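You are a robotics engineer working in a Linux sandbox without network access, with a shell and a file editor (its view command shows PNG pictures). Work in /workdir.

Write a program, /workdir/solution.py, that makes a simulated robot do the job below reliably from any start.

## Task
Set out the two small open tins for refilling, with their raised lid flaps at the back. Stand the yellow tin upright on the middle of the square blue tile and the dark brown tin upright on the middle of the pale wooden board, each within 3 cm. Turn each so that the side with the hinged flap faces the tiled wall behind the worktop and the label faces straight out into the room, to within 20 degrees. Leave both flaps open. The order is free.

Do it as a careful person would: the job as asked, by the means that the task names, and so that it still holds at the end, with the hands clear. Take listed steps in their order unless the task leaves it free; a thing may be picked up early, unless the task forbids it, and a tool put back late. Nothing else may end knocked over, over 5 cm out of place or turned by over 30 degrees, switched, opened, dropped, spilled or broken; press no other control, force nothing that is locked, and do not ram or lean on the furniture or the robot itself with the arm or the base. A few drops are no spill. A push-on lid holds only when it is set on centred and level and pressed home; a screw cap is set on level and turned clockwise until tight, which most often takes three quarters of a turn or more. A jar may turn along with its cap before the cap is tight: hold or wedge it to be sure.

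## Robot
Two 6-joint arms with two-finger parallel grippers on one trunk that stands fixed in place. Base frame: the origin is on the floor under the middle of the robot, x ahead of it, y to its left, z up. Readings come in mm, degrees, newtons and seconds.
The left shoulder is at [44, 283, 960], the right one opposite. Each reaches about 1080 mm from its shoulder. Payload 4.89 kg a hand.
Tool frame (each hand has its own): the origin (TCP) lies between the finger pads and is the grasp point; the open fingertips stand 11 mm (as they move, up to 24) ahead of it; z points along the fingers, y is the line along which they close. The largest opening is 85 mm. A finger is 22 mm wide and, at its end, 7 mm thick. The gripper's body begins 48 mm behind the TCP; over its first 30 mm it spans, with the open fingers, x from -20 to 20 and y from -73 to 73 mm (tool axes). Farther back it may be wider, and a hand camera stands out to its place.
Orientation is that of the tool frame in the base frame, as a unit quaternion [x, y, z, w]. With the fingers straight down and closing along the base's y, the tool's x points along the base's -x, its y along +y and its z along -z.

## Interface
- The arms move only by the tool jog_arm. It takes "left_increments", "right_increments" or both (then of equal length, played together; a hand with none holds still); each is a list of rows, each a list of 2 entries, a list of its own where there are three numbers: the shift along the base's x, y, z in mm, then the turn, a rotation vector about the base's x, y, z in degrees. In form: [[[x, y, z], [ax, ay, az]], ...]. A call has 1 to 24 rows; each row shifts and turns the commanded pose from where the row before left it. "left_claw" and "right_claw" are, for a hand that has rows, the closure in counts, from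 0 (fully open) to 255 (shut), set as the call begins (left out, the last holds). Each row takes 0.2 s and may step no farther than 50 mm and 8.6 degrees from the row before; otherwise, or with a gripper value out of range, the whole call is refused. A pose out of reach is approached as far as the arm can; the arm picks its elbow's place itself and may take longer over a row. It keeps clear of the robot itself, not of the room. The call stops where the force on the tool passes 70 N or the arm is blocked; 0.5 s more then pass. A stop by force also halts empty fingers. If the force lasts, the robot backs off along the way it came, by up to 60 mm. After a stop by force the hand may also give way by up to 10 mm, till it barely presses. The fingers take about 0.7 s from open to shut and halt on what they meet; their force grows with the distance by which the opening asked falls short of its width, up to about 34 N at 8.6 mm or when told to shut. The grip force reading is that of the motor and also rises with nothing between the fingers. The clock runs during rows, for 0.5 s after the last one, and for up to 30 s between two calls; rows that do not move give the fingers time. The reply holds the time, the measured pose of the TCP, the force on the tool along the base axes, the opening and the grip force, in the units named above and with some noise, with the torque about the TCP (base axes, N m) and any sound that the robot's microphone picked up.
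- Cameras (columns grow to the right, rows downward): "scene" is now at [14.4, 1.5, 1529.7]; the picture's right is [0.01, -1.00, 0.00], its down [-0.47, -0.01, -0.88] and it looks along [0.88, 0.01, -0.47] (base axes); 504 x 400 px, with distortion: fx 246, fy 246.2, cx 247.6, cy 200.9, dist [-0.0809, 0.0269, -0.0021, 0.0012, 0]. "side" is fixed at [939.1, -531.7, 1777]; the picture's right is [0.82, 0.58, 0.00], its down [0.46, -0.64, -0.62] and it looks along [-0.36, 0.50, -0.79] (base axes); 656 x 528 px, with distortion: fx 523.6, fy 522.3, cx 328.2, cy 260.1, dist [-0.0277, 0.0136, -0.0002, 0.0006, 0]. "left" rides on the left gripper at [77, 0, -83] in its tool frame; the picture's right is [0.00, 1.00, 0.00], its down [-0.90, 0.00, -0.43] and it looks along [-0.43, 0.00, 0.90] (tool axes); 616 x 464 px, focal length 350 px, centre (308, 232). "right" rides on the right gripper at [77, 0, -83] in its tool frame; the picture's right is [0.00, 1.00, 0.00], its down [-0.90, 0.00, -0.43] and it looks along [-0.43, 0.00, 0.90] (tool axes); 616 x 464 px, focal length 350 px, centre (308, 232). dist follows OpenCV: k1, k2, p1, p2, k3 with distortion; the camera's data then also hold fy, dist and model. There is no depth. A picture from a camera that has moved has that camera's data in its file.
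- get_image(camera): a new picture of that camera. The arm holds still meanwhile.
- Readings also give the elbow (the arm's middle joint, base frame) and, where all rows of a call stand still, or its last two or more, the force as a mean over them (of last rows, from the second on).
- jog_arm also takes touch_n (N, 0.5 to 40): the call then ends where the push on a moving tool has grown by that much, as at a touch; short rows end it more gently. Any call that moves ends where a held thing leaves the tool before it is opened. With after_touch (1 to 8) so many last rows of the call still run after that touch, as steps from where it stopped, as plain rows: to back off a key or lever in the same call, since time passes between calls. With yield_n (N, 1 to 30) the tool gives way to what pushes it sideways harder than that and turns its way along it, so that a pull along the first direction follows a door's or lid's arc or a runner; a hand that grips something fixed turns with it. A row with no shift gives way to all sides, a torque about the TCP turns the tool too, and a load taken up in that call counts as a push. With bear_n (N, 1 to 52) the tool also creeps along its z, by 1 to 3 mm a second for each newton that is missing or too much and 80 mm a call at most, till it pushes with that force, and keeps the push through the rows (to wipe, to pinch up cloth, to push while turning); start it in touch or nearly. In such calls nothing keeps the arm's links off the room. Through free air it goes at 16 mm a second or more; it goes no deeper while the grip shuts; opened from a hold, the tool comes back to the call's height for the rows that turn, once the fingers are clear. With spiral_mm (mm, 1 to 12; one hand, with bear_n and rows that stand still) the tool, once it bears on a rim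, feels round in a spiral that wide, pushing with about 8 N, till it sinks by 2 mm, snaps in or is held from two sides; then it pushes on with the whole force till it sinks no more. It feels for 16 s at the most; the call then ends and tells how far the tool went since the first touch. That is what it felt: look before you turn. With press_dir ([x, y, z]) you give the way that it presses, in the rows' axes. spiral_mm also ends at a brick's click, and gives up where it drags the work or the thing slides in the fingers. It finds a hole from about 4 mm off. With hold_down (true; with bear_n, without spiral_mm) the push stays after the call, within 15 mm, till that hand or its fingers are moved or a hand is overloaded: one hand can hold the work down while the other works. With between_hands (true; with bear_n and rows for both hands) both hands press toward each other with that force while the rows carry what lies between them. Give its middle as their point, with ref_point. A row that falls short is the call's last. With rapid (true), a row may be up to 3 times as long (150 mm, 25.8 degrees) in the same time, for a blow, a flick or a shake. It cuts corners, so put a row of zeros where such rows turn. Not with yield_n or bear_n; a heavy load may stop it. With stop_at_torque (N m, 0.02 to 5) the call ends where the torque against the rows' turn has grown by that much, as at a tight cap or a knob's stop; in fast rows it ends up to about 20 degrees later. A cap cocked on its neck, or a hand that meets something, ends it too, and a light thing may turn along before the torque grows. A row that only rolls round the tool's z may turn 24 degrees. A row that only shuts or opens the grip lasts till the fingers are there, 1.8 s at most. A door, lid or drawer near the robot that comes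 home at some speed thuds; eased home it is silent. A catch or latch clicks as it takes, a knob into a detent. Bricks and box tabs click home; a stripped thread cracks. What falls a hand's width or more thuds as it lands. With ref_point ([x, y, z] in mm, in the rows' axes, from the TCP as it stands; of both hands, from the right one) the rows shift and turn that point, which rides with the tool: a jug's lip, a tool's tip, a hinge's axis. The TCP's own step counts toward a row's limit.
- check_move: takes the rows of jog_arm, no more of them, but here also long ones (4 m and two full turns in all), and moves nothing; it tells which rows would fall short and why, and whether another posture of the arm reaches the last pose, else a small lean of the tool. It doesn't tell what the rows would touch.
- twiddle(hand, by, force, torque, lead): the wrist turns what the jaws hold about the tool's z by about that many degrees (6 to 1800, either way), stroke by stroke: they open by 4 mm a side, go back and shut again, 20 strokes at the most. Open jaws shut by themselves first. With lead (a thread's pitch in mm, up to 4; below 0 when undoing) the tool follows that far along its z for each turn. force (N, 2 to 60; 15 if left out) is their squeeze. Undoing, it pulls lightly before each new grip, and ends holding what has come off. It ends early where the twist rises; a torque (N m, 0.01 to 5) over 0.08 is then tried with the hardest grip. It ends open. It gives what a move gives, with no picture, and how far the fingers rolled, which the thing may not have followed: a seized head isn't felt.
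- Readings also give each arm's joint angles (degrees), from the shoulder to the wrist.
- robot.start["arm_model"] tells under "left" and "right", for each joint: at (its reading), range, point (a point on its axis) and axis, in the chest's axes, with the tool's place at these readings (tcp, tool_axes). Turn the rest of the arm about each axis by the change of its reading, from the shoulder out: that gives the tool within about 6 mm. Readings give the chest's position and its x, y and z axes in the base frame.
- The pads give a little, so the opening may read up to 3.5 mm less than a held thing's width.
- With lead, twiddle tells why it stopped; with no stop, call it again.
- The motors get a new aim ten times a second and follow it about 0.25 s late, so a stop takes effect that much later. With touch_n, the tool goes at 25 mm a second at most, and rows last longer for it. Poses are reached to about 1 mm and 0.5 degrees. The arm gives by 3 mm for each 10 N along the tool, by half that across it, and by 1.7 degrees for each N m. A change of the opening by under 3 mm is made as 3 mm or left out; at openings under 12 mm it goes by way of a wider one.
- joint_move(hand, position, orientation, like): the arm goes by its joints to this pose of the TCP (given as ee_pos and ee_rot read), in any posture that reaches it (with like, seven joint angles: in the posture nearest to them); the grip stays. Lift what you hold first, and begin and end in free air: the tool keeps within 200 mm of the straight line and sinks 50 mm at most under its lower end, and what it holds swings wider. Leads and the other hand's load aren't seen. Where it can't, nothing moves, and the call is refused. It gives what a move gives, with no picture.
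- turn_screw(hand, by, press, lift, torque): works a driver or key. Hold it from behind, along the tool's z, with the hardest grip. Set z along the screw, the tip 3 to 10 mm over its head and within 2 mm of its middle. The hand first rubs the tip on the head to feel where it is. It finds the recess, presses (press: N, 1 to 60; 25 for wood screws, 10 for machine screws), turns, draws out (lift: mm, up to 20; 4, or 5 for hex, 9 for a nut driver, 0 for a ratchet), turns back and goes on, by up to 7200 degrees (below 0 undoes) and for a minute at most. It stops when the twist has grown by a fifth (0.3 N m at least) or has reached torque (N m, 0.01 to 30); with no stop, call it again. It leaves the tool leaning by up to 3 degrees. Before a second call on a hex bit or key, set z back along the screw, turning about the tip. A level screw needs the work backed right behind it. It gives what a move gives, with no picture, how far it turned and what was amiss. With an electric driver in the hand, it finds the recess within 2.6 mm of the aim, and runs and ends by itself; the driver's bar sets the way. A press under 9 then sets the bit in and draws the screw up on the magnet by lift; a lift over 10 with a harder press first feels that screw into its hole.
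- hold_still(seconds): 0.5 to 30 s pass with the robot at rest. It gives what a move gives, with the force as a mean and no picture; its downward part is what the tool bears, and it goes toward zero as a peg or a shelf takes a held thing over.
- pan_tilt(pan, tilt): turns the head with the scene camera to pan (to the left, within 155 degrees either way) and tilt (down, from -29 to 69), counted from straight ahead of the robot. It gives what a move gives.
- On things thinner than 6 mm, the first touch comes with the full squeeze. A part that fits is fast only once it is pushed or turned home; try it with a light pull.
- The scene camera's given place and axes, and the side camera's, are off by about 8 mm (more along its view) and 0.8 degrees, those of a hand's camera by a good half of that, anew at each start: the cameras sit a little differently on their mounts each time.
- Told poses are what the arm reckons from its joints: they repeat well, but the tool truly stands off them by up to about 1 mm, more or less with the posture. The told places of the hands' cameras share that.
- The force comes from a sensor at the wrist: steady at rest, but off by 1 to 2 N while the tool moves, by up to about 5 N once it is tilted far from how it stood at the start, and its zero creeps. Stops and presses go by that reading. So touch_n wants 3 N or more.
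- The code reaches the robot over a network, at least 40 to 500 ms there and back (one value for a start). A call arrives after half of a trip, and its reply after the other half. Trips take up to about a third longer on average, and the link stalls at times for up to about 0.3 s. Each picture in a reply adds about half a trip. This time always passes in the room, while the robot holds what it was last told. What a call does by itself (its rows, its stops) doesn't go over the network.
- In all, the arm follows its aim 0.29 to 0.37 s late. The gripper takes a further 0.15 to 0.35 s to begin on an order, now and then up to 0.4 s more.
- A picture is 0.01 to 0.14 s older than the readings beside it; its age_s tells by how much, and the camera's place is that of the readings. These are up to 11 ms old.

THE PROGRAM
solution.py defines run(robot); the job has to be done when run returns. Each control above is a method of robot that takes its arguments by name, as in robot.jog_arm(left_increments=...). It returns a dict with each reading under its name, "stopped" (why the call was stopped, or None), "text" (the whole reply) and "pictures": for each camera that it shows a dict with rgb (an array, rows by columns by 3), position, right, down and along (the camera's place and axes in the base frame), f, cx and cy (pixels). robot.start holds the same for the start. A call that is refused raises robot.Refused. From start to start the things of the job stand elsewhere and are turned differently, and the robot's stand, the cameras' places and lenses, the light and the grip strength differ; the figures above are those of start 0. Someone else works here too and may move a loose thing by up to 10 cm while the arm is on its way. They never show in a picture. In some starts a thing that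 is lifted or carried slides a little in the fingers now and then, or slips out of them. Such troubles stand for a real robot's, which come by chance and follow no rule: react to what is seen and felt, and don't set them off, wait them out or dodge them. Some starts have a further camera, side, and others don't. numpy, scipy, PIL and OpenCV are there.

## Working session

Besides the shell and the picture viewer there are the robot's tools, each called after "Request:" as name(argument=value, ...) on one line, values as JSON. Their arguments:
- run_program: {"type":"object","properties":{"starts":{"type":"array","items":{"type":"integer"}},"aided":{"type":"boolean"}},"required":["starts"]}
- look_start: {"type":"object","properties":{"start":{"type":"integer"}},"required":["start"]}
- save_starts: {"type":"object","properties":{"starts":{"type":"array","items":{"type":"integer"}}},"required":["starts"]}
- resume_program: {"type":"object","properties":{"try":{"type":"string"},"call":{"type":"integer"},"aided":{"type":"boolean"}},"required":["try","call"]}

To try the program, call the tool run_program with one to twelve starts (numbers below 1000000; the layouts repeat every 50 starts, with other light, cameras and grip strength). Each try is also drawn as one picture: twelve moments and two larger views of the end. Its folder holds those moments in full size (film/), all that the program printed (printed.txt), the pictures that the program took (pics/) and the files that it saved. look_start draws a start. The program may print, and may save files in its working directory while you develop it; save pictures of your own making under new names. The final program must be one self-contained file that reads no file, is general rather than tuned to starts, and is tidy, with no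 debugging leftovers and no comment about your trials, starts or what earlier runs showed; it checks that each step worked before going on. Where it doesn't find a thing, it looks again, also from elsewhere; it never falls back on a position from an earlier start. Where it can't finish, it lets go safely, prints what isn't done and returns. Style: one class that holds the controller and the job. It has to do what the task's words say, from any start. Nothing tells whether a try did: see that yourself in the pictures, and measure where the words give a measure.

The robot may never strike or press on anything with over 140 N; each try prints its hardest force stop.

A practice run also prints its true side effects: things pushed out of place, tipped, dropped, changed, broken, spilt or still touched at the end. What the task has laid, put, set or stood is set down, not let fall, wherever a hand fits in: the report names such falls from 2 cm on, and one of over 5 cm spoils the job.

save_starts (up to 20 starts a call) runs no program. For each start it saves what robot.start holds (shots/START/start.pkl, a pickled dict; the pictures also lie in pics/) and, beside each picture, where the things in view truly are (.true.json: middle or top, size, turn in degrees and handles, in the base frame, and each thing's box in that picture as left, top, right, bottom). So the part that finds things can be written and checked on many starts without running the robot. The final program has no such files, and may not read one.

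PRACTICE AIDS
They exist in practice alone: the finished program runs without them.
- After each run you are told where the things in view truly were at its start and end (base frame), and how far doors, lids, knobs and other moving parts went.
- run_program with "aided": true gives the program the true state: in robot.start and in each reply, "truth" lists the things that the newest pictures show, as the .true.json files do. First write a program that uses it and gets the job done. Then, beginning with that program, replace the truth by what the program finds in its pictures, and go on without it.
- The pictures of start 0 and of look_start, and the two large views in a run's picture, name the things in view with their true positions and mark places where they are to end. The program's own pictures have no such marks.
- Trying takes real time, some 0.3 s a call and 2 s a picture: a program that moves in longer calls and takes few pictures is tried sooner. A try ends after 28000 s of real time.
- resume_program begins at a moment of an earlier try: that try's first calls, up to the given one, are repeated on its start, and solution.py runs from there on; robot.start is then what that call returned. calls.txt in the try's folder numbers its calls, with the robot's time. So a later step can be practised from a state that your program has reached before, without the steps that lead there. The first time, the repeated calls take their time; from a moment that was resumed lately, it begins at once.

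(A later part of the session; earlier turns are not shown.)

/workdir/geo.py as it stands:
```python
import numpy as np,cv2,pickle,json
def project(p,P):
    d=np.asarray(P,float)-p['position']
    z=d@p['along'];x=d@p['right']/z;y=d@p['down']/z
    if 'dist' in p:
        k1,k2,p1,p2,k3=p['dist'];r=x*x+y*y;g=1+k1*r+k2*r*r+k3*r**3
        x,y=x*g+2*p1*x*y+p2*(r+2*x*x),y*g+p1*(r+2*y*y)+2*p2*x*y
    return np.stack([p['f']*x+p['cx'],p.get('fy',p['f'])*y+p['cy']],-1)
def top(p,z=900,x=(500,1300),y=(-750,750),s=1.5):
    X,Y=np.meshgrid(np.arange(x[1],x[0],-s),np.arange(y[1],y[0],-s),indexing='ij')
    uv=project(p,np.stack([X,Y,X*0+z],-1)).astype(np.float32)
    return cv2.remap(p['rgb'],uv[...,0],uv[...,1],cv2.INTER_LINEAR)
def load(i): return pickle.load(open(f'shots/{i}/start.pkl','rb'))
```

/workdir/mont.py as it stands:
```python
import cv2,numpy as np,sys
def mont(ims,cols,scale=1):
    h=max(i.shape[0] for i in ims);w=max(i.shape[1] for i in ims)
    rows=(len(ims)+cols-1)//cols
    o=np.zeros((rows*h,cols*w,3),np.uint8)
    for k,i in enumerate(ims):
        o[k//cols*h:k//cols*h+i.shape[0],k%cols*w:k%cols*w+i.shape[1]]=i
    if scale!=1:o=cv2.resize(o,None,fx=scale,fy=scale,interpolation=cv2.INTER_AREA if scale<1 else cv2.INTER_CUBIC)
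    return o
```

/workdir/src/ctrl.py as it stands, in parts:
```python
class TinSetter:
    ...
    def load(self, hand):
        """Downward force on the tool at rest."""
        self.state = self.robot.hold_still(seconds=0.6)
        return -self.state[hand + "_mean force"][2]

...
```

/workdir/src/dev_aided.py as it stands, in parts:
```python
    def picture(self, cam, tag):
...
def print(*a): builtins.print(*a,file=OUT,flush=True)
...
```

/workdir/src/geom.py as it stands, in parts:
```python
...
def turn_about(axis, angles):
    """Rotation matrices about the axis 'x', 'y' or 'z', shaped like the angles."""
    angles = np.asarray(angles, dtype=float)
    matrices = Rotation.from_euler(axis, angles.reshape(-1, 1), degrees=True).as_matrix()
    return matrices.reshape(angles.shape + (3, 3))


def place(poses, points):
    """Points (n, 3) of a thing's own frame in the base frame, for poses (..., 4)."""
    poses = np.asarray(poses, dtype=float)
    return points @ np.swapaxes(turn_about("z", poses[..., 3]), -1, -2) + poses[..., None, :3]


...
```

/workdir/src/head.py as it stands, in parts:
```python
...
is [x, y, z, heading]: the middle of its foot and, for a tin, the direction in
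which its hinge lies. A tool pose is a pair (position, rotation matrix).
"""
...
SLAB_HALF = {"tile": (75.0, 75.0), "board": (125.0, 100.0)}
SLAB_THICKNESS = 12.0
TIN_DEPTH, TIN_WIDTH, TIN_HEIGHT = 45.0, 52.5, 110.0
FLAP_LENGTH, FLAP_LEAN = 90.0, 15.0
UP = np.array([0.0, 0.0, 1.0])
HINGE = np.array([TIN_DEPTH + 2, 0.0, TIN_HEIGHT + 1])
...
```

Request:
run_program(starts=[0,1,2,3,4,5,6,7], aided=true)

```text
start 0: the program ran to its end; ended at 109 s after 82 calls; force stops 0; side effects: none; picture: runs/006_start0/film.png
truly, at the start (base frame, mm): kitchen caddy middle [752.0, 382.0, 955.0], turned -74.0 degrees; floured board middle [751.0, 70.0, 906.0], turned -11.0 degrees; kitchen caddy middle [734.0, -373.0, 955.0], turned 127.0 degrees; tile trivet middle [901.0, -153.0, 906.0], turned -6.0 degrees; kitchen caddy lid middle [686.0, -409.0, 1056.0], turned to 105.0 degrees (shut 0.0, open 105.0); kitchen caddy lid middle [809.0, 398.0, 1056.0], turned to 105.0 degrees (shut 0.0, open 105.0); capsule coffee machine brew lever middle [913.0, 311.0, 1123.0], turned to -24.0 degrees (shut -24.0, open 24.0); gas cooker oven lamp button middle [609.0, -555.0, 822.0], slid to -0.0 (shut 0.0, open 4.0); capsule coffee machine power button middle [921.0, 377.0, 1128.0], slid to -0.0 (shut 0.0, open 4.0)
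truly, at the end (base frame, mm): kitchen caddy middle [751.0, 70.0, 967.0], turned -90.0 degrees; floured board middle [751.0, 70.0, 906.0], turned -11.0 degrees; kitchen caddy middle [901.0, -154.0, 967.0], turned -90.0 degrees; tile trivet middle [901.0, -153.0, 906.0], turned -6.0 degrees; kitchen caddy lid middle [810.0, 70.0, 1068.0], turned to 105.0 degrees (shut 0.0, open 105.0); capsule coffee machine brew lever middle [913.0, 311.0, 1123.0], turned to -24.0 degrees (shut -24.0, open 24.0); capsule coffee machine power button middle [921.0, 377.0, 1128.0], slid to -0.0 (shut 0.0, open 4.0); capsule coffee machine lid middle [991.0, 345.0, 1187.0], turned to -0.0 degrees (shut 0.0, open 80.0); kitchen caddy lid middle [952.0, -154.0, 1069.0], turned to 94.5 degrees (shut 0.0, open 105.0)
truly, parts that move: kitchen caddy lid turns from 0 (shut) to 105 (open) degrees: 105 at the start, 105 to 105 on the way, 105 at the end; kitchen caddy lid turns from 0 (shut) to 105 (open) degrees: 105 at the start, 105 to 105 on the way, 105 at the end; capsule coffee machine brew lever turns from -24 (shut) to 24 (open) degrees: -24 at the start, -24 to -24 on the way, -24 at the end; gas cooker oven lamp button slides from 0 (shut) to 4 (open) mm: -0 at the start, -0 to -0 on the way, -0 at the end; capsule coffee machine power button slides from 0 (shut) to 4 (open) mm: -0 at the start, -0 to -0 on the way, -0 at the end; capsule coffee machine lid turns from 0 (shut) to 80 (open) degrees: -0 at the start, -0 to -0 on the way, -0 at the end; kitchen caddy lid turns from 0 (shut) to 105 (open) degrees: 105 at the start, 105 to 105 on the way, 105 at the end; kitchen caddy lid turns from 0 (shut) to 105 (open) degrees: 94.5 at the start, 94.5 to 94.5 on the way, 94.5 at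 the end

start 1: the program ran to its end; ended at 101 s after 81 calls; force stops 0; side effects: none; picture: runs/006_start1/film.png
truly, at the start (base frame, mm): kitchen caddy middle [756.0, 375.0, 955.0], turned -167.0 degrees; floured board middle [860.0, 20.0, 906.0], turned 180.0 degrees; kitchen caddy middle [889.0, -444.0, 955.0], turned -91.0 degrees; tile trivet middle [920.0, -209.0, 906.0], turned 79.0 degrees; kitchen caddy lid middle [770.0, 317.0, 1056.0], turned to 105.0 degrees (shut 0.0, open 105.0); kitchen caddy lid middle [948.0, -445.0, 1056.0], turned to 105.0 degrees (shut 0.0, open 105.0); gas cooker oven lamp button middle [659.0, -555.0, 822.0], slid to -0.0 (shut 0.0, open 4.0)
truly, at the end (base frame, mm): kitchen caddy middle [859.0, 19.0, 967.0], turned -90.0 degrees; floured board middle [860.0, 20.0, 906.0], turned 180.0 degrees; kitchen caddy middle [919.0, -209.0, 967.0], turned -90.0 degrees; tile trivet middle [920.0, -209.0, 906.0], turned 79.0 degrees; capsule coffee machine brew lever middle [963.0, 311.0, 1123.0], turned to -24.0 degrees (shut -24.0, open 24.0); capsule coffee machine power button middle [971.0, 377.0, 1128.0], slid to -0.0 (shut 0.0, open 4.0)
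truly, parts that move: kitchen caddy lid turns from 0 (shut) to 105 (open) degrees: 105 at the start, 105 to 105 on the way, 105 at the end; kitchen caddy lid turns from 0 (shut) to 105 (open) degrees: 105 at the start, 105 to 105 on the way, 105 at the end; gas cooker oven lamp button slides from 0 (shut) to 4 (open) mm: -0 at the start, -0 to -0 on the way, -0 at the end; capsule coffee machine brew lever turns from -24 (shut) to 24 (open) degrees: -24 at the start, -24 to -24 on the way, -24 at the end; capsule coffee machine power button slides from 0 (shut) to 4 (open) mm: -0 at the start, -0 to -0 on the way, -0 at the end; kitchen caddy lid turns from 0 (shut) to 105 (open) degrees: 105 at the start, 105 to 105 on the way, 105 at the end; gas cooker large ring knob turns from 0 (shut) to 160 (open) degrees: -0 at the start, -0 to -0 on the way, -0 at the end; gas cooker second ring knob turns from 0 (shut) to 160 (open) degrees: -0 at the start, -0 to -0 on the way, -0 at the end

start 2: the program ran to its end; ended at 77 s after 68 calls; force stops 0; side effects: none; picture: runs/006_start2/film.png
truly, at the start (base frame, mm): kitchen caddy middle [665.0, 400.0, 955.0], turned -43.0 degrees; floured board middle [788.0, 10.0, 906.0], turned -179.0 degrees; kitchen caddy middle [696.0, -380.0, 955.0], turned -172.0 degrees; tile trivet middle [886.0, -376.0, 906.0], turned 72.0 degrees; kitchen caddy lid middle [704.0, -439.0, 1056.0], turned to 105.0 degrees (shut 0.0, open 105.0); kitchen caddy lid middle [705.0, 443.0, 1056.0], turned to 105.0 degrees (shut 0.0, open 105.0); capsule coffee machine brew lever middle [863.0, 311.0, 1123.0], turned to -24.0 degrees (shut -24.0, open 24.0); gas cooker oven lamp button middle [559.0, -555.0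, 822.0], slid to -0.0 (shut 0.0, open 4.0); capsule coffee machine lid middle [941.0, 345.0, 1187.0], turned to -0.0 degrees (shut 0.0, open 80.0); gas cooker large ring knob middle [552.0, -640.0, 834.0], turned to 0.0 degrees (shut 0.0, open 160.0)
truly, at the end (base frame, mm): kitchen caddy middle [787.0, 11.0, 967.0], turned -90.0 degrees; floured board middle [788.0, 10.0, 906.0], turned -179.0 degrees; kitchen caddy middle [886.0, -376.0, 967.0], turned -90.0 degrees; tile trivet middle [886.0, -376.0, 906.0], turned 72.0 degrees; capsule coffee machine brew lever middle [863.0, 311.0, 1123.0], turned to -24.0 degrees (shut -24.0, open 24.0); capsule coffee machine power button middle [871.0, 377.0, 1128.0], slid to -0.0 (shut 0.0, open 4.0); capsule coffee machine lid middle [941.0, 345.0, 1187.0], turned to -0.0 degrees (shut 0.0, open 80.0); kitchen caddy lid middle [847.0, 11.0, 1068.0], turned to 105.0 degrees (shut 0.0, open 105.0); kitchen caddy lid middle [945.0, -376.0, 1068.0], turned to 105.0 degrees (shut 0.0, open 105.0); microwave time dial middle [831.0, 526.0, 1048.0], turned to 0.0 degrees (shut 0.0, open 330.0)
truly, parts that move: kitchen caddy lid turns from 0 (shut) to 105 (open) degrees: 105 at the start, 105 to 105 on the way, 105 at the end; kitchen caddy lid turns from 0 (shut) to 105 (open) degrees: 105 at the start, 105 to 105 on the way, 105 at the end; capsule coffee machine brew lever turns from -24 (shut) to 24 (open) degrees: -24 at the start, -24 to -24 on the way, -24 at the end; gas cooker oven lamp button slides from 0 (shut) to 4 (open) mm: -0 at the start, -0 to -0 on the way, -0 at the end; capsule coffee machine lid turns from 0 (shut) to 80 (open) degrees: -0 at the start, -0 to -0 on the way, -0 at the end; gas cooker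 large ring knob turns from 0 (shut) to 160 (open) degrees: 0 at the start, 0 to 0 on the way, 0 at the end; microwave time dial turns from 0 (shut) to 330 (open) degrees: 0 at the start, 0 to 0 on the way, 0 at the end; capsule coffee machine power button slides from 0 (shut) to 4 (open) mm: -0 at the start, -0 to -0 on the way, -0 at the end

start 3: the program ran to its end; ended at 95 s after 84 calls; force stops 0; side effects: none; picture: runs/006_start3/film.png
truly, at the start (base frame, mm): kitchen caddy middle [752.0, 276.0, 955.0], turned 22.0 degrees; floured board middle [810.0, 20.0, 906.0], turned 180.0 degrees; kitchen caddy middle [909.0, -391.0, 955.0], turned 96.0 degrees; tile trivet middle [751.0, -205.0, 906.0], turned 137.0 degrees; kitchen caddy lid middle [850.0, -397.0, 1056.0], turned to 105.0 degrees (shut 0.0, open 105.0); kitchen caddy lid middle [730.0, 331.0, 1056.0], turned to 105.0 degrees (shut 0.0, open 105.0); gas cooker oven lamp button middle [609.0, -555.0, 822.0], slid to -0.0 (shut 0.0, open 4.0); gas cooker large ring knob middle [602.0, -640.0, 834.0], turned to 0.0 degrees (shut 0.0, open 160.0)
truly, at the end (base frame, mm): kitchen caddy middle [809.0, 19.0, 967.0], turned -90.0 degrees; floured board middle [810.0, 20.0, 906.0], turned 180.0 degrees; kitchen caddy middle [751.0, -205.0, 967.0], turned -90.0 degrees; tile trivet middle [751.0, -205.0, 906.0], turned 137.0 degrees; kitchen caddy lid middle [810.0, -205.0, 1068.0], turned to 104.1 degrees (shut 0.0, open 105.0); capsule coffee machine brew lever middle [913.0, 311.0, 1123.0], turned to -24.0 degrees (shut -24.0, open 24.0); capsule coffee machine power button middle [921.0, 377.0, 1128.0], slid to -0.0 (shut 0.0, open 4.0); kitchen caddy lid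 middle [868.0, 19.0, 1068.0], turned to 105.0 degrees (shut 0.0, open 105.0); capsule coffee machine lid middle [991.0, 345.0, 1187.0], turned to -0.0 degrees (shut 0.0, open 80.0)
truly, parts that move: kitchen caddy lid turns from 0 (shut) to 105 (open) degrees: 105 at the start, 105 to 105 on the way, 105 at the end; kitchen caddy lid turns from 0 (shut) to 105 (open) degrees: 105 at the start, 105 to 105 on the way, 105 at the end; gas cooker oven lamp button slides from 0 (shut) to 4 (open) mm: -0 at the start, -0 to -0 on the way, -0 at the end; gas cooker large ring knob turns from 0 (shut) to 160 (open) degrees: 0 at the start, 0 to 0 on the way, 0 at the end; capsule coffee machine brew lever turns from -24 (shut) to 24 (open) degrees: -24 at the start, -24 to -24 on the way, -24 at the end; capsule coffee machine power button slides from 0 (shut) to 4 (open) mm: -0 at the start, -0 to -0 on the way, -0 at the end; capsule coffee machine lid turns from 0 (shut) to 80 (open) degrees: -0 at the start, -0 to -0 on the way, -0 at the end; kitchen caddy lid turns from 0 (shut) to 105 (open) degrees: 104 at the start, 104 to 104 on the way, 104 at the end

start 4: the program ran to its end; ended at 70 s after 59 calls; force stops 0; side effects: none; picture: runs/006_start4/film.png
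truly, at the start (base frame, mm): kitchen caddy middle [752.0, 219.0, 955.0], turned 81.0 degrees; floured board middle [860.0, 20.0, 906.0], turned -180.0 degrees; kitchen caddy middle [927.0, -395.0, 955.0], turned -100.0 degrees; tile trivet middle [858.0, -207.0, 906.0], turned -119.0 degrees; kitchen caddy lid middle [693.0, 228.0, 1056.0], turned to 105.0 degrees (shut 0.0, open 105.0); gas cooker oven lamp button middle [659.0, -555.0, 822.0], slid to -0.0 (shut 0.0, open 4.0)
truly, at the end (base frame, mm): kitchen caddy middle [860.0, 20.0, 967.0], turned -90.0 degrees; floured board middle [860.0, 20.0, 906.0], turned -180.0 degrees; kitchen caddy middle [857.0, -206.0, 967.0], turned -90.0 degrees; tile trivet middle [858.0, -207.0, 906.0], turned -119.0 degrees; kitchen caddy lid middle [917.0, -206.0, 1068.0], turned to 105.0 degrees (shut 0.0, open 105.0); capsule coffee machine brew lever middle [963.0, 311.0, 1123.0], turned to -24.0 degrees (shut -24.0, open 24.0); capsule coffee machine power button middle [971.0, 377.0, 1128.0], slid to -0.0 (shut 0.0, open 4.0)
truly, parts that move: kitchen caddy lid turns from 0 (shut) to 105 (open) degrees: 105 at the start, 105 to 105 on the way, 105 at the end; gas cooker oven lamp button slides from 0 (shut) to 4 (open) mm: -0 at the start, -0 to -0 on the way, -0 at the end; capsule coffee machine brew lever turns from -24 (shut) to 24 (open) degrees: -24 at the start, -24 to -24 on the way, -24 at the end; capsule coffee machine power button slides from 0 (shut) to 4 (open) mm: -0 at the start, -0 to -0 on the way, -0 at the end; kitchen caddy lid turns from 0 (shut) to 105 (open) degrees: 105 at the start, 105 to 105 on the way, 105 at the end; kitchen caddy lid turns from 0 (shut) to 105 (open) degrees: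 105 at the start, 105 to 105 on the way, 105 at the end; kitchen caddy lid turns from 0 (shut) to 105 (open) degrees: 105 at the start, 105 to 105 on the way, 105 at the end; kitchen caddy lid turns from 0 (shut) to 105 (open) degrees: 105 at the start, 105 to 105 on the way, 105 at the end

start 5: the program ran to its end; ended at 84 s after 68 calls; force stops 0; side effects: none; picture: runs/006_start5/film.png
truly, at the start (base frame, mm): kitchen caddy middle [815.0, 341.0, 955.0], turned -43.0 degrees; floured board middle [903.0, -10.0, 906.0], turned 158.0 degrees; kitchen caddy middle [990.0, -371.0, 955.0], turned 178.0 degrees; tile trivet middle [802.0, -370.0, 906.0], turned 179.0 degrees
truly, at the end (base frame, mm): kitchen caddy middle [904.0, -9.0, 967.0], turned -90.0 degrees; floured board middle [903.0, -10.0, 906.0], turned 158.0 degrees; kitchen caddy middle [802.0, -369.0, 967.0], turned -90.0 degrees; tile trivet middle [802.0, -370.0, 906.0], turned 179.0 degrees; kitchen caddy lid middle [861.0, -369.0, 1068.0], turned to 105.0 degrees (shut 0.0, open 105.0); capsule coffee machine brew lever middle [963.0, 311.0, 1123.0], turned to -24.0 degrees (shut -24.0, open 24.0); capsule coffee machine power button middle [971.0, 377.0, 1128.0], slid to -0.0 (shut 0.0, open 4.0)
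truly, parts that move: kitchen caddy lid turns from 0 (shut) to 105 (open) degrees: 105 at the start, 105 to 105 on the way, 105 at the end; capsule coffee machine brew lever turns from -24 (shut) to 24 (open) degrees: -24 at the start, -24 to -24 on the way, -24 at the end; capsule coffee machine power button slides from 0 (shut) to 4 (open) mm: -0 at the start, -0 to -0 on the way, -0 at the end; kitchen caddy lid turns from 0 (shut) to 105 (open) degrees: 105 at the start, 105 to 105 on the way, 105 at the end; kitchen caddy lid turns from 0 (shut) to 105 (open) degrees: 105 at the start, 105 to 105 on the way, 105 at the end; gas cooker second ring knob turns from 0 (shut) to 160 (open) degrees: 0 at the start, 0 to 0 on the way, 0 at the end; gas cooker large ring knob turns from 0 (shut) to 160 (open) degrees: -0 at the start, -0 to -0 on the way, -0 at the end; kitchen caddy lid turns from 0 (shut) to 105 (open) degrees: 105 at the start, 105 to 105 on the way, 105 at the end

start 6: the program ran to its end; ended at 100 s after 82 calls; force stops 0; side effects: none; picture: runs/006_start6/film.png
truly, at the start (base frame, mm): kitchen caddy middle [768.0, 343.0, 955.0], turned 84.0 degrees; floured board middle [860.0, 20.0, 906.0], turned 180.0 degrees; kitchen caddy middle [784.0, -438.0, 955.0], turned -78.0 degrees; tile trivet middle [996.0, -282.0, 906.0], turned 115.0 degrees; kitchen caddy lid middle [709.0, 349.0, 1056.0], turned to 105.0 degrees (shut 0.0, open 105.0); kitchen caddy lid middle [842.0, -426.0, 1056.0], turned to 105.0 degrees (shut 0.0, open 105.0)
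truly, at the end (base frame, mm): kitchen caddy middle [860.0, 25.0, 967.0], turned -90.0 degrees; floured board middle [860.0, 19.0, 906.0], turned -180.0 degrees; kitchen caddy middle [997.0, -283.0, 967.0], turned -90.0 degrees; tile trivet middle [996.0, -282.0, 906.0], turned 115.0 degrees; capsule coffee machine brew lever middle [963.0, 311.0, 1123.0], turned to -24.0 degrees (shut -24.0, open 24.0); capsule coffee machine power button middle [971.0, 377.0, 1128.0], slid to -0.0 (shut 0.0, open 4.0)
truly, parts that move: kitchen caddy lid turns from 0 (shut) to 105 (open) degrees: 105 at the start, 105 to 105 on the way, 105 at the end; kitchen caddy lid turns from 0 (shut) to 105 (open) degrees: 105 at the start, 105 to 105 on the way, 105 at the end; capsule coffee machine brew lever turns from -24 (shut) to 24 (open) degrees: -24 at the start, -24 to -24 on the way, -24 at the end; capsule coffee machine power button slides from 0 (shut) to 4 (open) mm: -0 at the start, -0 to -0 on the way, -0 at the end; gas cooker large ring knob turns from 0 (shut) to 160 (open) degrees: -0 at the start, -0 to -0 on the way, -0 at the end; gas cooker second ring knob turns from 0 (shut) to 160 (open) degrees: -0 at the start, -0 to -0 on the way, -0 at the end; gas cooker third ring knob turns from 0 (shut) to 160 (open) degrees: -0 at the start, -0 to -0 on the way, -0 at the end; kitchen caddy lid turns from 0 (shut) to 105 (open) degrees: 105 at the start, 105 to 105 on the way, 105 at the end

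start 7: the program ran to its end; ended at 103 s after 69 calls; force stops 0; side effects: none; picture: runs/006_start7/film.png
truly, at the start (base frame, mm): kitchen caddy middle [755.0, 323.0, 955.0], turned -14.0 degrees; floured board middle [860.0, 20.0, 906.0], turned 180.0 degrees; kitchen caddy middle [954.0, -323.0, 955.0], turned 5.0 degrees; tile trivet middle [928.0, -169.0, 906.0], turned 179.0 degrees; kitchen caddy lid middle [770.0, 380.0, 1056.0], turned to 105.0 degrees (shut 0.0, open 105.0)
truly, at the end (base frame, mm): kitchen caddy middle [861.0, 21.0, 967.0], turned -90.0 degrees; floured board middle [860.0, 20.0, 906.0], turned 180.0 degrees; kitchen caddy middle [928.0, -169.0, 967.0], turned -90.0 degrees; tile trivet middle [928.0, -169.0, 906.0], turned 179.0 degrees; capsule coffee machine brew lever middle [963.0, 311.0, 1123.0], turned to -24.0 degrees (shut -24.0, open 24.0); capsule coffee machine power button middle [971.0, 377.0, 1128.0], slid to -0.0 (shut 0.0, open 4.0)
truly, parts that move: kitchen caddy lid turns from 0 (shut) to 105 (open) degrees: 105 at the start, 104.9 to 105 on the way, 105 at the end; capsule coffee machine brew lever turns from -24 (shut) to 24 (open) degrees: -24 at the start, -24 to -24 on the way, -24 at the end; kitchen caddy lid turns from 0 (shut) to 105 (open) degrees: 105 at the start, 105 to 105 on the way, 105 at the end; kitchen caddy lid turns from 0 (shut) to 105 (open) degrees: 105 at the start, 105 to 105 on the way, 105 at the end; capsule coffee machine power button slides from 0 (shut) to 4 (open) mm: -0 at the start, -0 to -0 on the way, -0 at the end; gas stop cock lever turns from 90 (shut) to 0 (open) degrees: 0 at the start, 0 to 0 on the way, 0 at the end; kitchen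 caddy lid turns from 0 (shut) to 105 (open) degrees: 105 at the start, 105 to 105 on the way, 105 at the end; kitchen caddy lid turns from 0 (shut) to 105 (open) degrees: 105 at the start, 105 to 105 on the way, 105 at the end
```

```bash
cd /workdir; for i in 0 1 2 3 4 5 6 7; do echo == $i; grep -E "^EVENT" runs/006_start$i/dev.txt | cut -c7-200 | grep -vE "^lifted True [23]\.. [0-9.]+ \[ *-?[012]\. +-?[012]\. +-?[012]\. +-?[012]\.\] [01]"; done; grep -E "^(down|lowered|gate|hover|up|lift|carried).*stopped" runs/006_start*/dev.txt | grep -v "lowered" | cut -c1-200
```

```text
== 0
carried False 0.1 0.0 [-164. -163.  -44. -113.] 0 goal moved [0. 0. 0. 0.]
after yellow tin [-164. -163.  -12. -113.] 0
carried True 2.7 3.3 [-165. -163.   -2. -113.] 1 goal moved [0. 0. 0. 0.]
after yellow tin [ 0. -1.  0.  0.] 0
carried True 2.1 3.0 [ 0. -1. -1.  0.] 1 goal moved [0. 0. 0. 0.]
after brown tin [0. 0. 0. 0.] 0
== 1
lifted True 2.5 3.2 [  0.   0. -44.   0.] 0
carried False 0.2 0.0 [ -46. -239.  -44.  -15.] 0 goal moved [0. 0. 0. 0.]
after yellow tin [ -46. -239.  -12.  -15.] 0
carried True 2.9 3.2 [ -47. -239.    0.  -15.] 0 goal moved [0. 0. 0. 0.]
after yellow tin [-1.  0.  0.  0.] 0
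carried True 2.9 2.9 [-2. -1. -8.  0.] 1 goal moved [0. 0. 0. 0.]
after brown tin [-1. -1.  0.  0.] 0
== 2
carried True 2.6 2.8 [-190.   -3.    0.  -82.] 1 goal moved [0. 0. 0. 0.]
after yellow tin [0. 0. 0. 0.] 0
moved brown tin [ 46. -35.   0.   9.] hover
after brown tin [-59. 342. -12.  60.] 0
carried True 2.6 2.8 [-1.  1.  0.  0.] 0 goal moved [0. 0. 0. 0.]
after brown tin [-1.  1.  0.  0.] 0
== 3
lifted True 3.2 8.1 [  0.   0. -44.   0.] 0
carried True 3.2 8.1 [ 158. -186.  -44. -114.] 0 goal moved [0. 0. 0. 0.]
after yellow tin [-21.  -7.   0. -54.] 0
carried True 2.4 2.9 [-1.  0. -1.  0.] 0 goal moved [0. 0. 0. 0.]
after yellow tin [0. 0. 0. 0.] 0
carried True 2.0 2.9 [-1.  0.  0.  0.] 1 goal moved [0. 0. 0. 0.]
after brown tin [-1. -1.  0.  0.] 0
== 4
lifted True 3.0 2.7 [  0.   0. -44.   0.] 0
carried True 2.6 2.7 [ 0.  1. -1.  0.] 0 goal moved [0. 0. 0. 0.]
after yellow tin [-1.  1.  0.  0.] 0
carried True 2.5 2.7 [-1. -1.  0.  0.] 0 goal moved [0. 0. 0. 0.]
after brown tin [0. 0. 0. 0.] 0
== 5
lifted True 2.3 2.7 [  0.   0. -44.   0.] 0
carried True 2.3 2.7 [0. 1. 0. 0.] 1 goal moved [0. 0. 0. 0.]
after yellow tin [0. 1. 0. 0.] 0
moved brown tin [ 2. 68.  0. -8.] hover
after brown tin [-86. 419. -12.  39.] 0
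carried True 1.7 2.7 [0. 1. 0. 0.] 1 goal moved [0. 0. 0. 0.]
after brown tin [1. 1. 0. 0.] 0
== 6
carried True 3.2 3.2 [-212. -157.    0.   12.] 1 goal moved [0. 0. 0. 0.]
after yellow tin [ 1. -1.  0.  0.] 0
carried False 0.4 0.0 [-92. 339. -44. 163.] 0 goal moved [0. 0. 0. 0.]
after brown tin [-92. 339. -12. 163.] 0
carried True 0.1 2.8 [  0.   5. -32.   0.] 0 goal moved [ 0. -1.  0.  0.]
after brown tin [0. 6. 0. 0.] 0
== 7
lifted True 2.4 2.9 [  0.   0. -44.   0.] 0
carried True 2.0 2.9 [  26. -154.  -44.   95.] 0 goal moved [0. 0. 0. 0.]
after yellow tin [0. 0. 0. 0.] 0
moved brown tin [44. 80.  0.  6.] hover
after brown tin [-61. 383. -12.  82.] 0
carried True 1.6 2.9 [ 0.  1. -1.  0.] 0 goal moved [0. 0. 0. 0.]
after brown tin [1. 1. 0. 0.] 0
runs/006_start0/dev.txt:carried t 26.1 stop stopped in row 10 (right hand): the held thing left the tool; the commanded pose is now the measured one [683.6, -293.5, 1042.4] F [-0.2, 0.4, -0.4] None T 
runs/006_start1/dev.txt:carried t 24.3 stop stopped in row 6 (right hand): the held thing left the tool; the commanded pose is now the measured one [824.9, -442.0, 1042.5] F [0.1, 1.2, -0.1] None T [-
runs/006_start6/dev.txt:carried t 54.9 stop stopped in row 5 (left hand): the held thing left the tool; the commanded pose is now the measured one [818.6, 279.4, 1042.4] F [1.2, -0.2, -0.7] None T [0.
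```

```bash
cd /workdir; python3 -c "
import pickle
from mont import *
ims=[]
for i in range(8):
    L=pickle.load(open(f'runs/006_start{i}/log.pkl','rb'))
    ims.append(L[0]['rgb'][:330,:,::-1])
    ims.append([p for p in L if p['cam']=='left' and p['tag']=='gate'][0]['rgb'][:,:,::-1])
    ims.append([p for p in L if p['cam']=='left' and p['tag']=='hover'][-1]['rgb'][:,:,::-1])
cv2.imwrite('v/a.png',mont(ims,6,.55))
"
```

```text
(no output)
```

View /workdir/v/a.png

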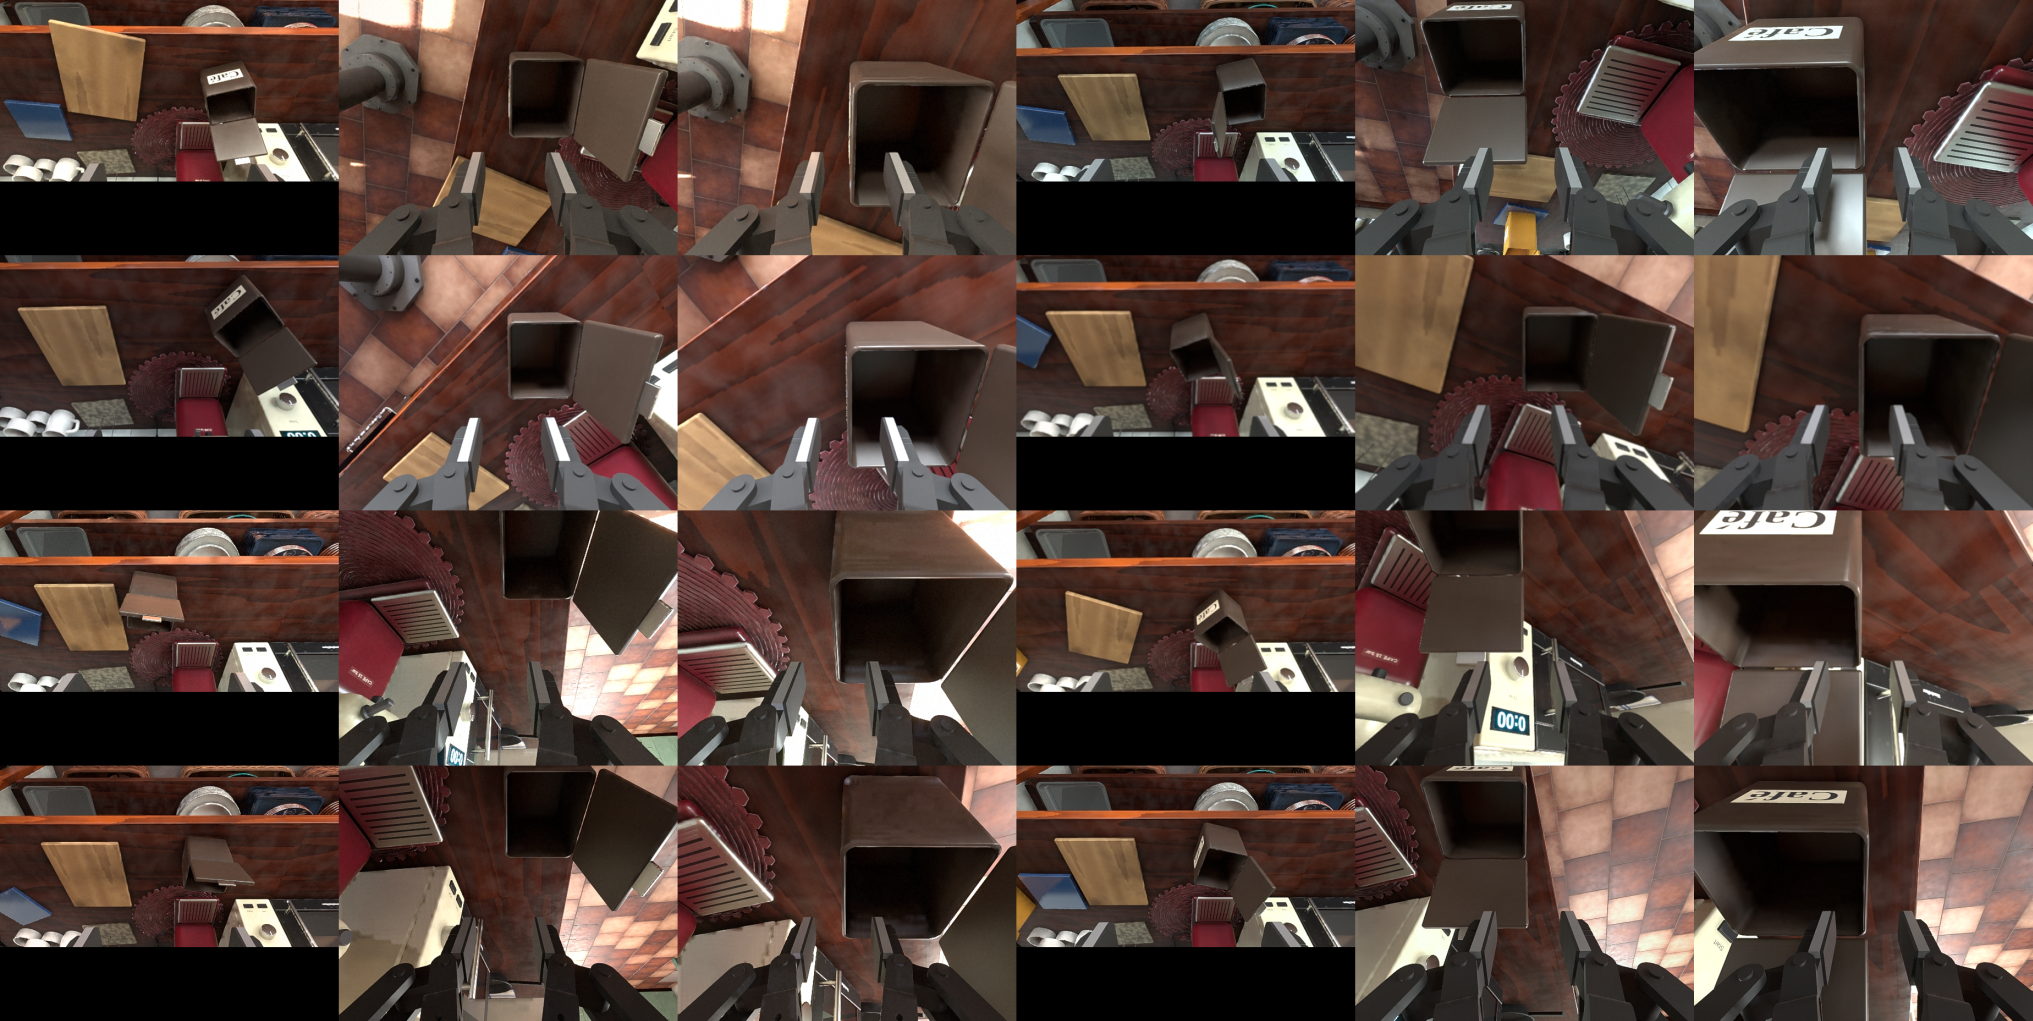

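```bash
cd /workdir; cat > data.py <<'E'
import pickle,glob,numpy as np
def wrap(a): return (a+180)%360-180
def truth(ts):
    o={}
    tins=[x for x in ts if x['name']=='kitchen caddy']
    P=lambda x,k:np.array([x['centre'][0],x['centre'][1],x['centre'][2]-x['size'][2]/2,wrap(x['yaw']+k)])
    for x in ts:
        if x['name']=='tile trivet': o['tile']=P(x,0)
        if x['name']=='floured board': o['board']=P(x,0)
        if x['name']=='kitchen caddy':
            n='brown tin' if (x['centre'][1]==max(t['centre'][1] for t in tins) if len(tins)>1 else x['centre'][1]>-100) else 'yellow tin'
            o[n]=P(x,90);o[n+' tilt']=x['tilt']
        if 'lamp' in x['name']: o['front']=x['centre'][0]+26
        if 'lever' in x['name'] and 'brew' in x['name']: o['front']=x['centre'][0]-278
    return o
def surveys(pat='runs/00[56]_start*'):
    for d in sorted(glob.glob(pat)):
        L=pickle.load(open(d+'/log.pkl','rb'))
        S=[p for p in L if p['tag']=='survey']
        for k in range(0,len(S),3):
            t={}
            for p in S[k:k+3]: t.update(truth(p['truth']))
            yield d[5:]+'/%d'%(k//3),{p['cam']:p for p in S[k:k+3]},t
E
python3 - <<'E'
from data import *
from geo import *
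np.set_printoptions(precision=2,suppress=True,linewidth=200)
def col(p,pts):
    uv=project(p,np.array(pts,float)).round().astype(int)
    ok=(uv[:,0]>=0)&(uv[:,0]<p['rgb'].shape[1])&(uv[:,1]>=0)&(uv[:,1]<p['rgb'].shape[0])
    if not ok.any(): return '      -       '
    c=np.median(p['rgb'][uv[ok,1],uv[ok,0]],0)
    return '%3d %.2f %.2f '%(c[0],c[1]/c[0],c[2]/c[0])
G=np.array([[a,b,0] for a in(-1,-.5,0,.5,1) for b in(-1,-.5,0,.5,1)])
print('                     top            board          tile           yellow         yflap          brown          bflap')
for n,P,t in surveys():
    if not n.endswith('/0'): continue
    for c,p in P.items():
        f=t.get('front',685)
        fl=lambda q:q[:3]+[58*np.cos(np.radians(q[3])),58*np.sin(np.radians(q[3])),155]
        print(n[4:12],'%5s'%c,'|'.join([col(p,G*[15,300,0]+[f+25,0,900]),col(p,G*60+t['board'][:3]),col(p,G*40+t['tile'][:3]),col(p,G*25+t['yellow tin'][:3]+[0,0,55]),col(p,G*5+fl(t['yellow tin'])),col(p,G*25+t['brown tin'][:3]+[0,0,55]),col(p,G*5+fl(t['brown tin']))]))
E
```

```text
                     top            board          tile           yellow         yflap          brown          bflap
start22/  left  50 0.62 0.50 |118 0.81 0.53 | 63 1.01 1.24 |      -       |      -       |  9 0.78 0.33 | 95 0.93 0.81 
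start22/ right  66 0.58 0.39 |164 0.77 0.51 | 81 1.17 1.37 |255 0.86 0.38 |254 0.82 0.30 |      -       |      -       
start22/ scene  42 0.57 0.43 |106 0.77 0.52 | 39 1.31 1.77 |207 0.71 0.29 |199 0.70 0.24 | 88 0.91 0.81 | 88 0.92 0.82 
start0/0  left 128 0.75 0.47 |153 0.75 0.48 | 60 1.25 1.57 |      -       |      -       | 24 0.54 0.29 |143 0.88 0.80 
start0/0 right  70 0.54 0.39 |143 0.74 0.49 | 49 1.31 1.80 | 51 0.31 0.04 |211 0.66 0.31 |      -       |      -       
start0/0 scene  95 0.56 0.33 |108 0.70 0.45 | 71 1.07 1.17 |205 0.67 0.26 | 57 0.82 0.65 |118 0.88 0.75 |136 0.91 0.85 
start1/0  left  50 0.63 0.53 |111 0.81 0.57 | 43 1.42 1.95 |      -       |      -       |  4 0.50 0.50 | 84 0.92 0.80 
start1/0 right  50 0.62 0.50 |107 0.80 0.57 | 28 1.75 2.79 |240 0.85 0.60 |243 0.91 0.70 |      -       |      -       
start1/0 scene  37 0.49 0.35 | 79 0.71 0.47 | 62 1.11 1.19 |188 0.74 0.48 |199 0.72 0.43 | 72 0.93 0.90 | 47 0.64 0.55 
start2/0  left  54 0.56 0.48 |119 0.76 0.55 |      -       |      -       |      -       |  7 0.43 0.29 | 58 0.81 0.72 
start2/0 right  49 0.53 0.43 |119 0.78 0.56 | 41 1.37 1.98 | 44 0.41 0.09 |168 0.69 0.27 |      -       |      -       
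start2/0 scene  55 0.56 0.47 |122 0.76 0.53 | 92 1.08 1.21 |178 0.70 0.33 |184 0.68 0.29 | 59 0.81 0.75 | 64 0.84 0.81 
start3/0  left  59 0.56 0.44 |123 0.75 0.51 | 61 1.23 1.51 |      -       |      -       | 10 0.40 0.20 | 61 0.89 0.79 
start3/0 right  56 0.57 0.46 |123 0.78 0.54 | 64 1.20 1.52 |250 0.73 0.34 |235 0.71 0.28 |      -       |      -       
start3/0 scene  27 0.44 0.30 | 64 0.75 0.47 | 15 1.80 2.93 |140 0.72 0.33 |123 0.70 0.24 | 54 0.93 0.89 | 39 0.79 0.67 
start4/0  left  60 0.61 0.49 |139 0.75 0.49 | 52 1.31 1.79 |      -       |      -       |155 0.72 0.58 |156 0.72 0.57 
start4/0 right  48 0.56 0.44 |108 0.76 0.52 | 29 1.59 2.48 |245 0.79 0.55 |255 0.82 0.63 |      -       |      -       
start4/0 scene  50 0.54 0.40 |107 0.72 0.48 | 73 1.10 1.25 |131 0.65 0.44 |241 0.77 0.55 | 90 0.73 0.58 | 92 0.76 0.64 
start5/0  left  67 0.58 0.46 |144 0.76 0.50 |      -       |      -       |      -       | 23 0.65 0.48 | 71 0.79 0.65 
start5/0 right  58 0.55 0.45 |134 0.75 0.50 | 61 1.20 1.44 |254 0.81 0.56 |220 0.72 0.40 |      -       |      -       
start5/0 scene  45 0.58 0.44 |102 0.77 0.52 | 39 1.26 1.74 |213 0.74 0.43 |173 0.73 0.38 |104 0.91 0.78 | 52 0.87 0.75 
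start6/0  left  56 0.55 0.42 |134 0.73 0.48 |106 1.06 1.15 |      -       |      -       | 94 0.74 0.61 | 94 0.74 0.62 
start6/0 right  63 0.52 0.40 |135 0.73 0.48 | 91 1.09 1.23 |207 0.68 0.28 |255 0.65 0.26 |      -       |      -       
start6/0 scene  52 0.60 0.46 |102 0.74 0.48 | 78 1.10 1.24 |175 0.69 0.27 |202 0.67 0.28 | 67 0.78 0.66 | 97 0.84 0.75 
start7/0  left  64 0.61 0.52 |131 0.76 0.51 | 74 1.19 1.43 |179 0.70 0.28 |      -       |  7 0.43 0.29 | 63 0.79 0.65 
start7/0 right  62 0.56 0.44 |130 0.75 0.49 | 43 1.40 1.95 |255 0.79 0.49 |182 0.77 0.55 |      -       |      -       
start7/0 scene  50 0.56 0.44 |111 0.73 0.49 | 86 1.06 1.17 |235 0.71 0.38 |181 0.72 0.45 | 55 0.75 0.62 | 59 0.80 0.68 
```

```bash
cd /workdir; cat > src/see.py <<'E'


# ---------------------------------------------------------------- seeing
#
# Things are found by laying the edges of a box model over a picture and asking
# how well the picture's own edges run along them.

def box_outline(middle, half, turn, spacing, edges, rounding=0.0):
    """Samples along chosen edges of a box: rows of point, tangent and the two face normals.

    An edge is given by its axis and the signs of the two other axes, in cyclic order.
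    """
    rows = []
    for axis, first, second in edges:
        tangent, one, two = np.roll(np.eye(3), -axis, axis=0)
        count = max(2, int(round(2 * half[axis] / spacing)))
        inset = rounding if axis == 2 else 0.0
        for share in np.linspace(-1, 1, 2 * count + 1)[1::2]:
            point = share * tangent * half * 0.92 + (first * one + second * two) * (half - inset)
            rows.append([turn @ point + middle, turn @ tangent, turn @ one * first, turn @ two * second])
    return np.array(rows)


def flap_turn(lean):
    return turn_about("y", lean)


def tin_shape(spacing, lean=FLAP_LEAN):
    every = list(product(range(3), (1, -1), (1, -1)))
    body = box_outline(TIN_HEIGHT / 2 * UP, np.array([TIN_DEPTH - 0.5, TIN_WIDTH - 0.5, TIN_HEIGHT / 2]),
                       np.eye(3), spacing, every, rounding=1.5)
    turn = flap_turn(lean)
    free = [edge for edge in every if edge[0] == 2 or edge[:2] == (1, 1)]
    flap = box_outline(HINGE + turn[:, 2] * FLAP_LENGTH / 2, np.array([3.0, TIN_WIDTH, FLAP_LENGTH / 2]),
                       turn, 1.5 * spacing, free)
    return Shape(np.concatenate([body, flap]).astype(np.float32), len(body), turn.astype(np.float32))


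def slab_shape(name, spacing):
    top = [(0, side, 1) for side in (1, -1)] + [(1, 1, side) for side in (1, -1)]
    half = np.array(SLAB_HALF[name] + (SLAB_THICKNESS / 2,))
    return Shape(box_outline(half * UP, half, np.eye(3), spacing, top).astype(np.float32), 0, None)


def make_view(picture):
    """A picture without distortion, with fields of its edge directions from sharp to blurred."""
    matrix = np.array([[picture["f"], 0, picture["cx"]],
                       [0, picture.get("fy", picture["f"]), picture["cy"]], [0, 0, 1]], dtype=float)
    rgb = np.ascontiguousarray(picture["rgb"])
    if picture.get("dist") is not None:
        rgb = cv2.undistort(rgb, matrix, np.array(picture["dist"], dtype=float))
    rgb = cv2.GaussianBlur(rgb.astype(np.float32), (0, 0), SMOOTH)
    red, green, blue = np.moveaxis(np.log(rgb + DARK), -1, 0)
    tones = np.dstack([(red + green + blue) / 3, CHROMA * (red - green), CHROMA / 2 * (green - blue)])
    across = cv2.Sobel(tones, cv2.CV_32F, 1, 0, scale=1 / 8)
    down = cv2.Sobel(tones, cv2.CV_32F, 0, 1, scale=1 / 8)
    field = np.dstack([(down ** 2 - across ** 2).sum(-1), -2 * (across * down).sum(-1)])
    field /= (across ** 2 + down ** 2).sum(-1, keepdims=True) + FAINT ** 2
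    fields = [cv2.GaussianBlur(field, (0, 0), blur) for blur in BLURS]
    axes = np.array([picture["right"], picture["down"], picture["along"]], dtype=float)
    free = np.zeros(rgb.shape[:2], np.uint8)
    free[2:-2, 2:-2] = 1
    return View(np.array(picture["position"], dtype=float), matrix @ axes, rgb, fields, free)


def pixels(view, points):
    image = (np.asarray(points) - view.position) @ view.projection.T
    return image[..., :2] / np.maximum(image[..., 2:], 1.0)


def edge_support(view, shape, poses, blur=0):
    """For each pose: mean agreement of the picture with the visible edges, and the share in view."""
    turn = turn_about("z", poses[:, 3])
    eye = ((view.position - poses[:, :3])[:, None] @ turn)[:, 0].astype(np.float32)
    lens = (view.projection @ turn).astype(np.float32).transpose(1, 0, 2)
    point, tangent, one, two = shape.samples.transpose(1, 0, 2)
    shown = (eye @ one.T > (one * point).sum(1)) | (eye @ two.T > (two * point).sum(1))
    if shape.body:
        near = ((point[:shape.body] - HINGE) @ shape.flap).astype(np.float32).T
        far = ((eye - HINGE) @ shape.flap).astype(np.float32).T[..., None]
        share = near[0] / (near[0] - far[0] + 1e-3)
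        aside, up = (near[k] + share * (far[k] - near[k]) for k in (1, 2))
        shown[:, :shape.body] &= ((share < 0) | (share > 1) | (np.abs(aside) > TIN_WIDTH)
                                  | (up < 2) | (up > FLAP_LENGTH))
    u, v, depth = lens @ point.T - (lens * eye).sum(-1, keepdims=True)
    depth = np.maximum(depth, 10.0)
    u, v = u / depth, v / depth
    du, dv, slope = lens @ tangent.T
    du, dv = du - u * slope, dv - v * slope
    length = np.sqrt(du * du + dv * dv) + 1e-3
    seen = shown * cv2.remap(view.free, u, v, cv2.INTER_NEAREST)
    field = cv2.remap(view.fields[blur], u, v, cv2.INTER_LINEAR)
    agreement = (field[..., 0] * (du * du - dv * dv) + field[..., 1] * 2 * du * dv) / length
    weight = (seen * length).sum(1) + 1e-3
    return (seen * agreement).sum(1) / weight, weight / ((shown * length).sum(1) + 1e-3)


def evidence(view, shape, poses, blur=0):
    parts = [edge_support(view, shape, poses[k:k + 2000], blur) for k in range(0, len(poses), 2000)]
    agreement, share = (np.concatenate(column) for column in zip(*parts))
    return agreement * np.sqrt(np.minimum(share / 0.7, 1.0))


def refine(view, shape, poses, stages=((6.0, 2), (3.0, 1), (1.5, 0))):
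    """Climb from each of these poses to the nearest best fit; returns the poses and their evidence."""
    moves = np.array([(x, y, 0, turn * 0.8) for x, y, turn in product((0, 1, -1), repeat=3)])
    for step, blur in stages:
        for _ in range(2):
            tried = poses[:, None] + step * moves
            scores = evidence(view, shape, tried.reshape(-1, 4), blur).reshape(len(poses), -1)
            poses = tried[np.arange(len(poses)), scores.argmax(1)]
    return poses, scores.max(1)
E
cat > lib.py <<'E'
def build(parts,extra=''):
    return ''.join(open('src/%s.py'%p).read() for p in parts)+extra
E
cat >> src/head.py <<'E'
Shape = namedtuple("Shape", "samples body flap")
View = namedtuple("View", "position projection rgb fields free")
SMOOTH, DARK, CHROMA, FAINT, BLURS = 0.8, 12.0, 2.0, 0.03, (0.7, 1.5, 3.0)
E
cat > t1.py <<'E'
from lib import *;exec(build(['head','geom','see']))
from data import surveys
from mont import mont
import time
from scipy.ndimage import maximum_filter
np.set_printoptions(precision=2,suppress=True,linewidth=200)
def draw(v,shape,pose,im,c):
    for u in pixels(v,place(pose,shape.samples[:,0].astype(float))): cv2.circle(im,tuple(int(a) for a in u.round()),1,c,-1)
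sh=tin_shape(25);shc=tin_shape(40);print(len(sh.samples),len(shc.samples))
ims=[]
for n,P,t in surveys():
    if not n.endswith('/0'): continue
    out=[]
    for cam,name in(('left','brown tin'),('scene','brown tin'),('right','yellow tin'),('scene','yellow tin')):
        v=make_view(P[cam]);q,s=refine(v,sh,t[name][None])
        out.append('%s %.2f %s'%(cam,s[0],(q[0]-t[name])[[0,1,3]].round()))
        if cam=='left':
            im=np.clip(255*(v.rgb[...,::-1]/255)**.7,0,255).astype(np.uint8).copy();draw(v,sh,q[0],im,(0,255,0))
            f=v.fields[0];mag=np.hypot(f[...,0],f[...,1]);hsv=np.dstack([(np.degrees(np.arctan2(f[...,1],f[...,0]))%360)/2,mag*0+255,mag*255]).astype(np.uint8)
            ims+=[im[20:320,150:],cv2.cvtColor(hsv,cv2.COLOR_HSV2BGR)[20:320,150:]]
    print(n,' | '.join(out))
cv2.imwrite('v/a.png',mont(ims[:16],4))
E
python3 t1.py
```

```text
62 44
005_start22/0 left 0.82 [3. 0. 0.] | scene 0.68 [  2. -14.   0.] | right 0.85 [ 3. -2. -1.] | scene 0.74 [-6. -2. -1.]
006_start0/0 left 0.83 [-2.  3. -1.] | scene 0.74 [15. 12.  1.] | right 0.87 [ 4. -4.  0.] | scene 0.86 [16. 10.  2.]
006_start1/0 left 0.78 [-8.  3.  1.] | scene 0.66 [-21.  10.   4.] | right 0.87 [ 8. -4.  2.] | scene 0.84 [-12.  14.   0.]
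006_start2/0 left 0.76 [9. 0. 1.] | scene 0.71 [-3. -3. -1.] | right 0.85 [ 3. -9.  0.] | scene 0.81 [ 2. -2. -1.]
006_start3/0 left 0.75 [ 3. -3. -2.] | scene 0.76 [-9. 18.  0.] | right 0.84 [ 8.  0. -1.] | scene 0.83 [-15.   8.  -1.]
006_start4/0 left 0.80 [-8. -8.  1.] | scene 0.47 [-21.   4.  -2.] | right 0.93 [ 2. -9.  0.] | scene 0.51 [-21.   6.  -2.]
006_start5/0 left 0.62 [-3. -2. -1.] | scene 0.52 [-3. 21.  2.] | right 0.84 [-8.  3.  0.] | scene 0.77 [ 9. 18. -1.]
006_start6/0 left 0.76 [ 3. -4.  0.] | scene 0.31 [-21. -10.  -2.] | right 0.84 [ 2. -4.  0.] | scene 0.80 [-21.   3.   0.]
006_start7/0 left 0.75 [-9.  0.  1.] | scene 0.69 [-9. -2.  0.] | right 0.86 [12.  4.  1.] | scene 0.68 [-21.   4.  -5.]
```

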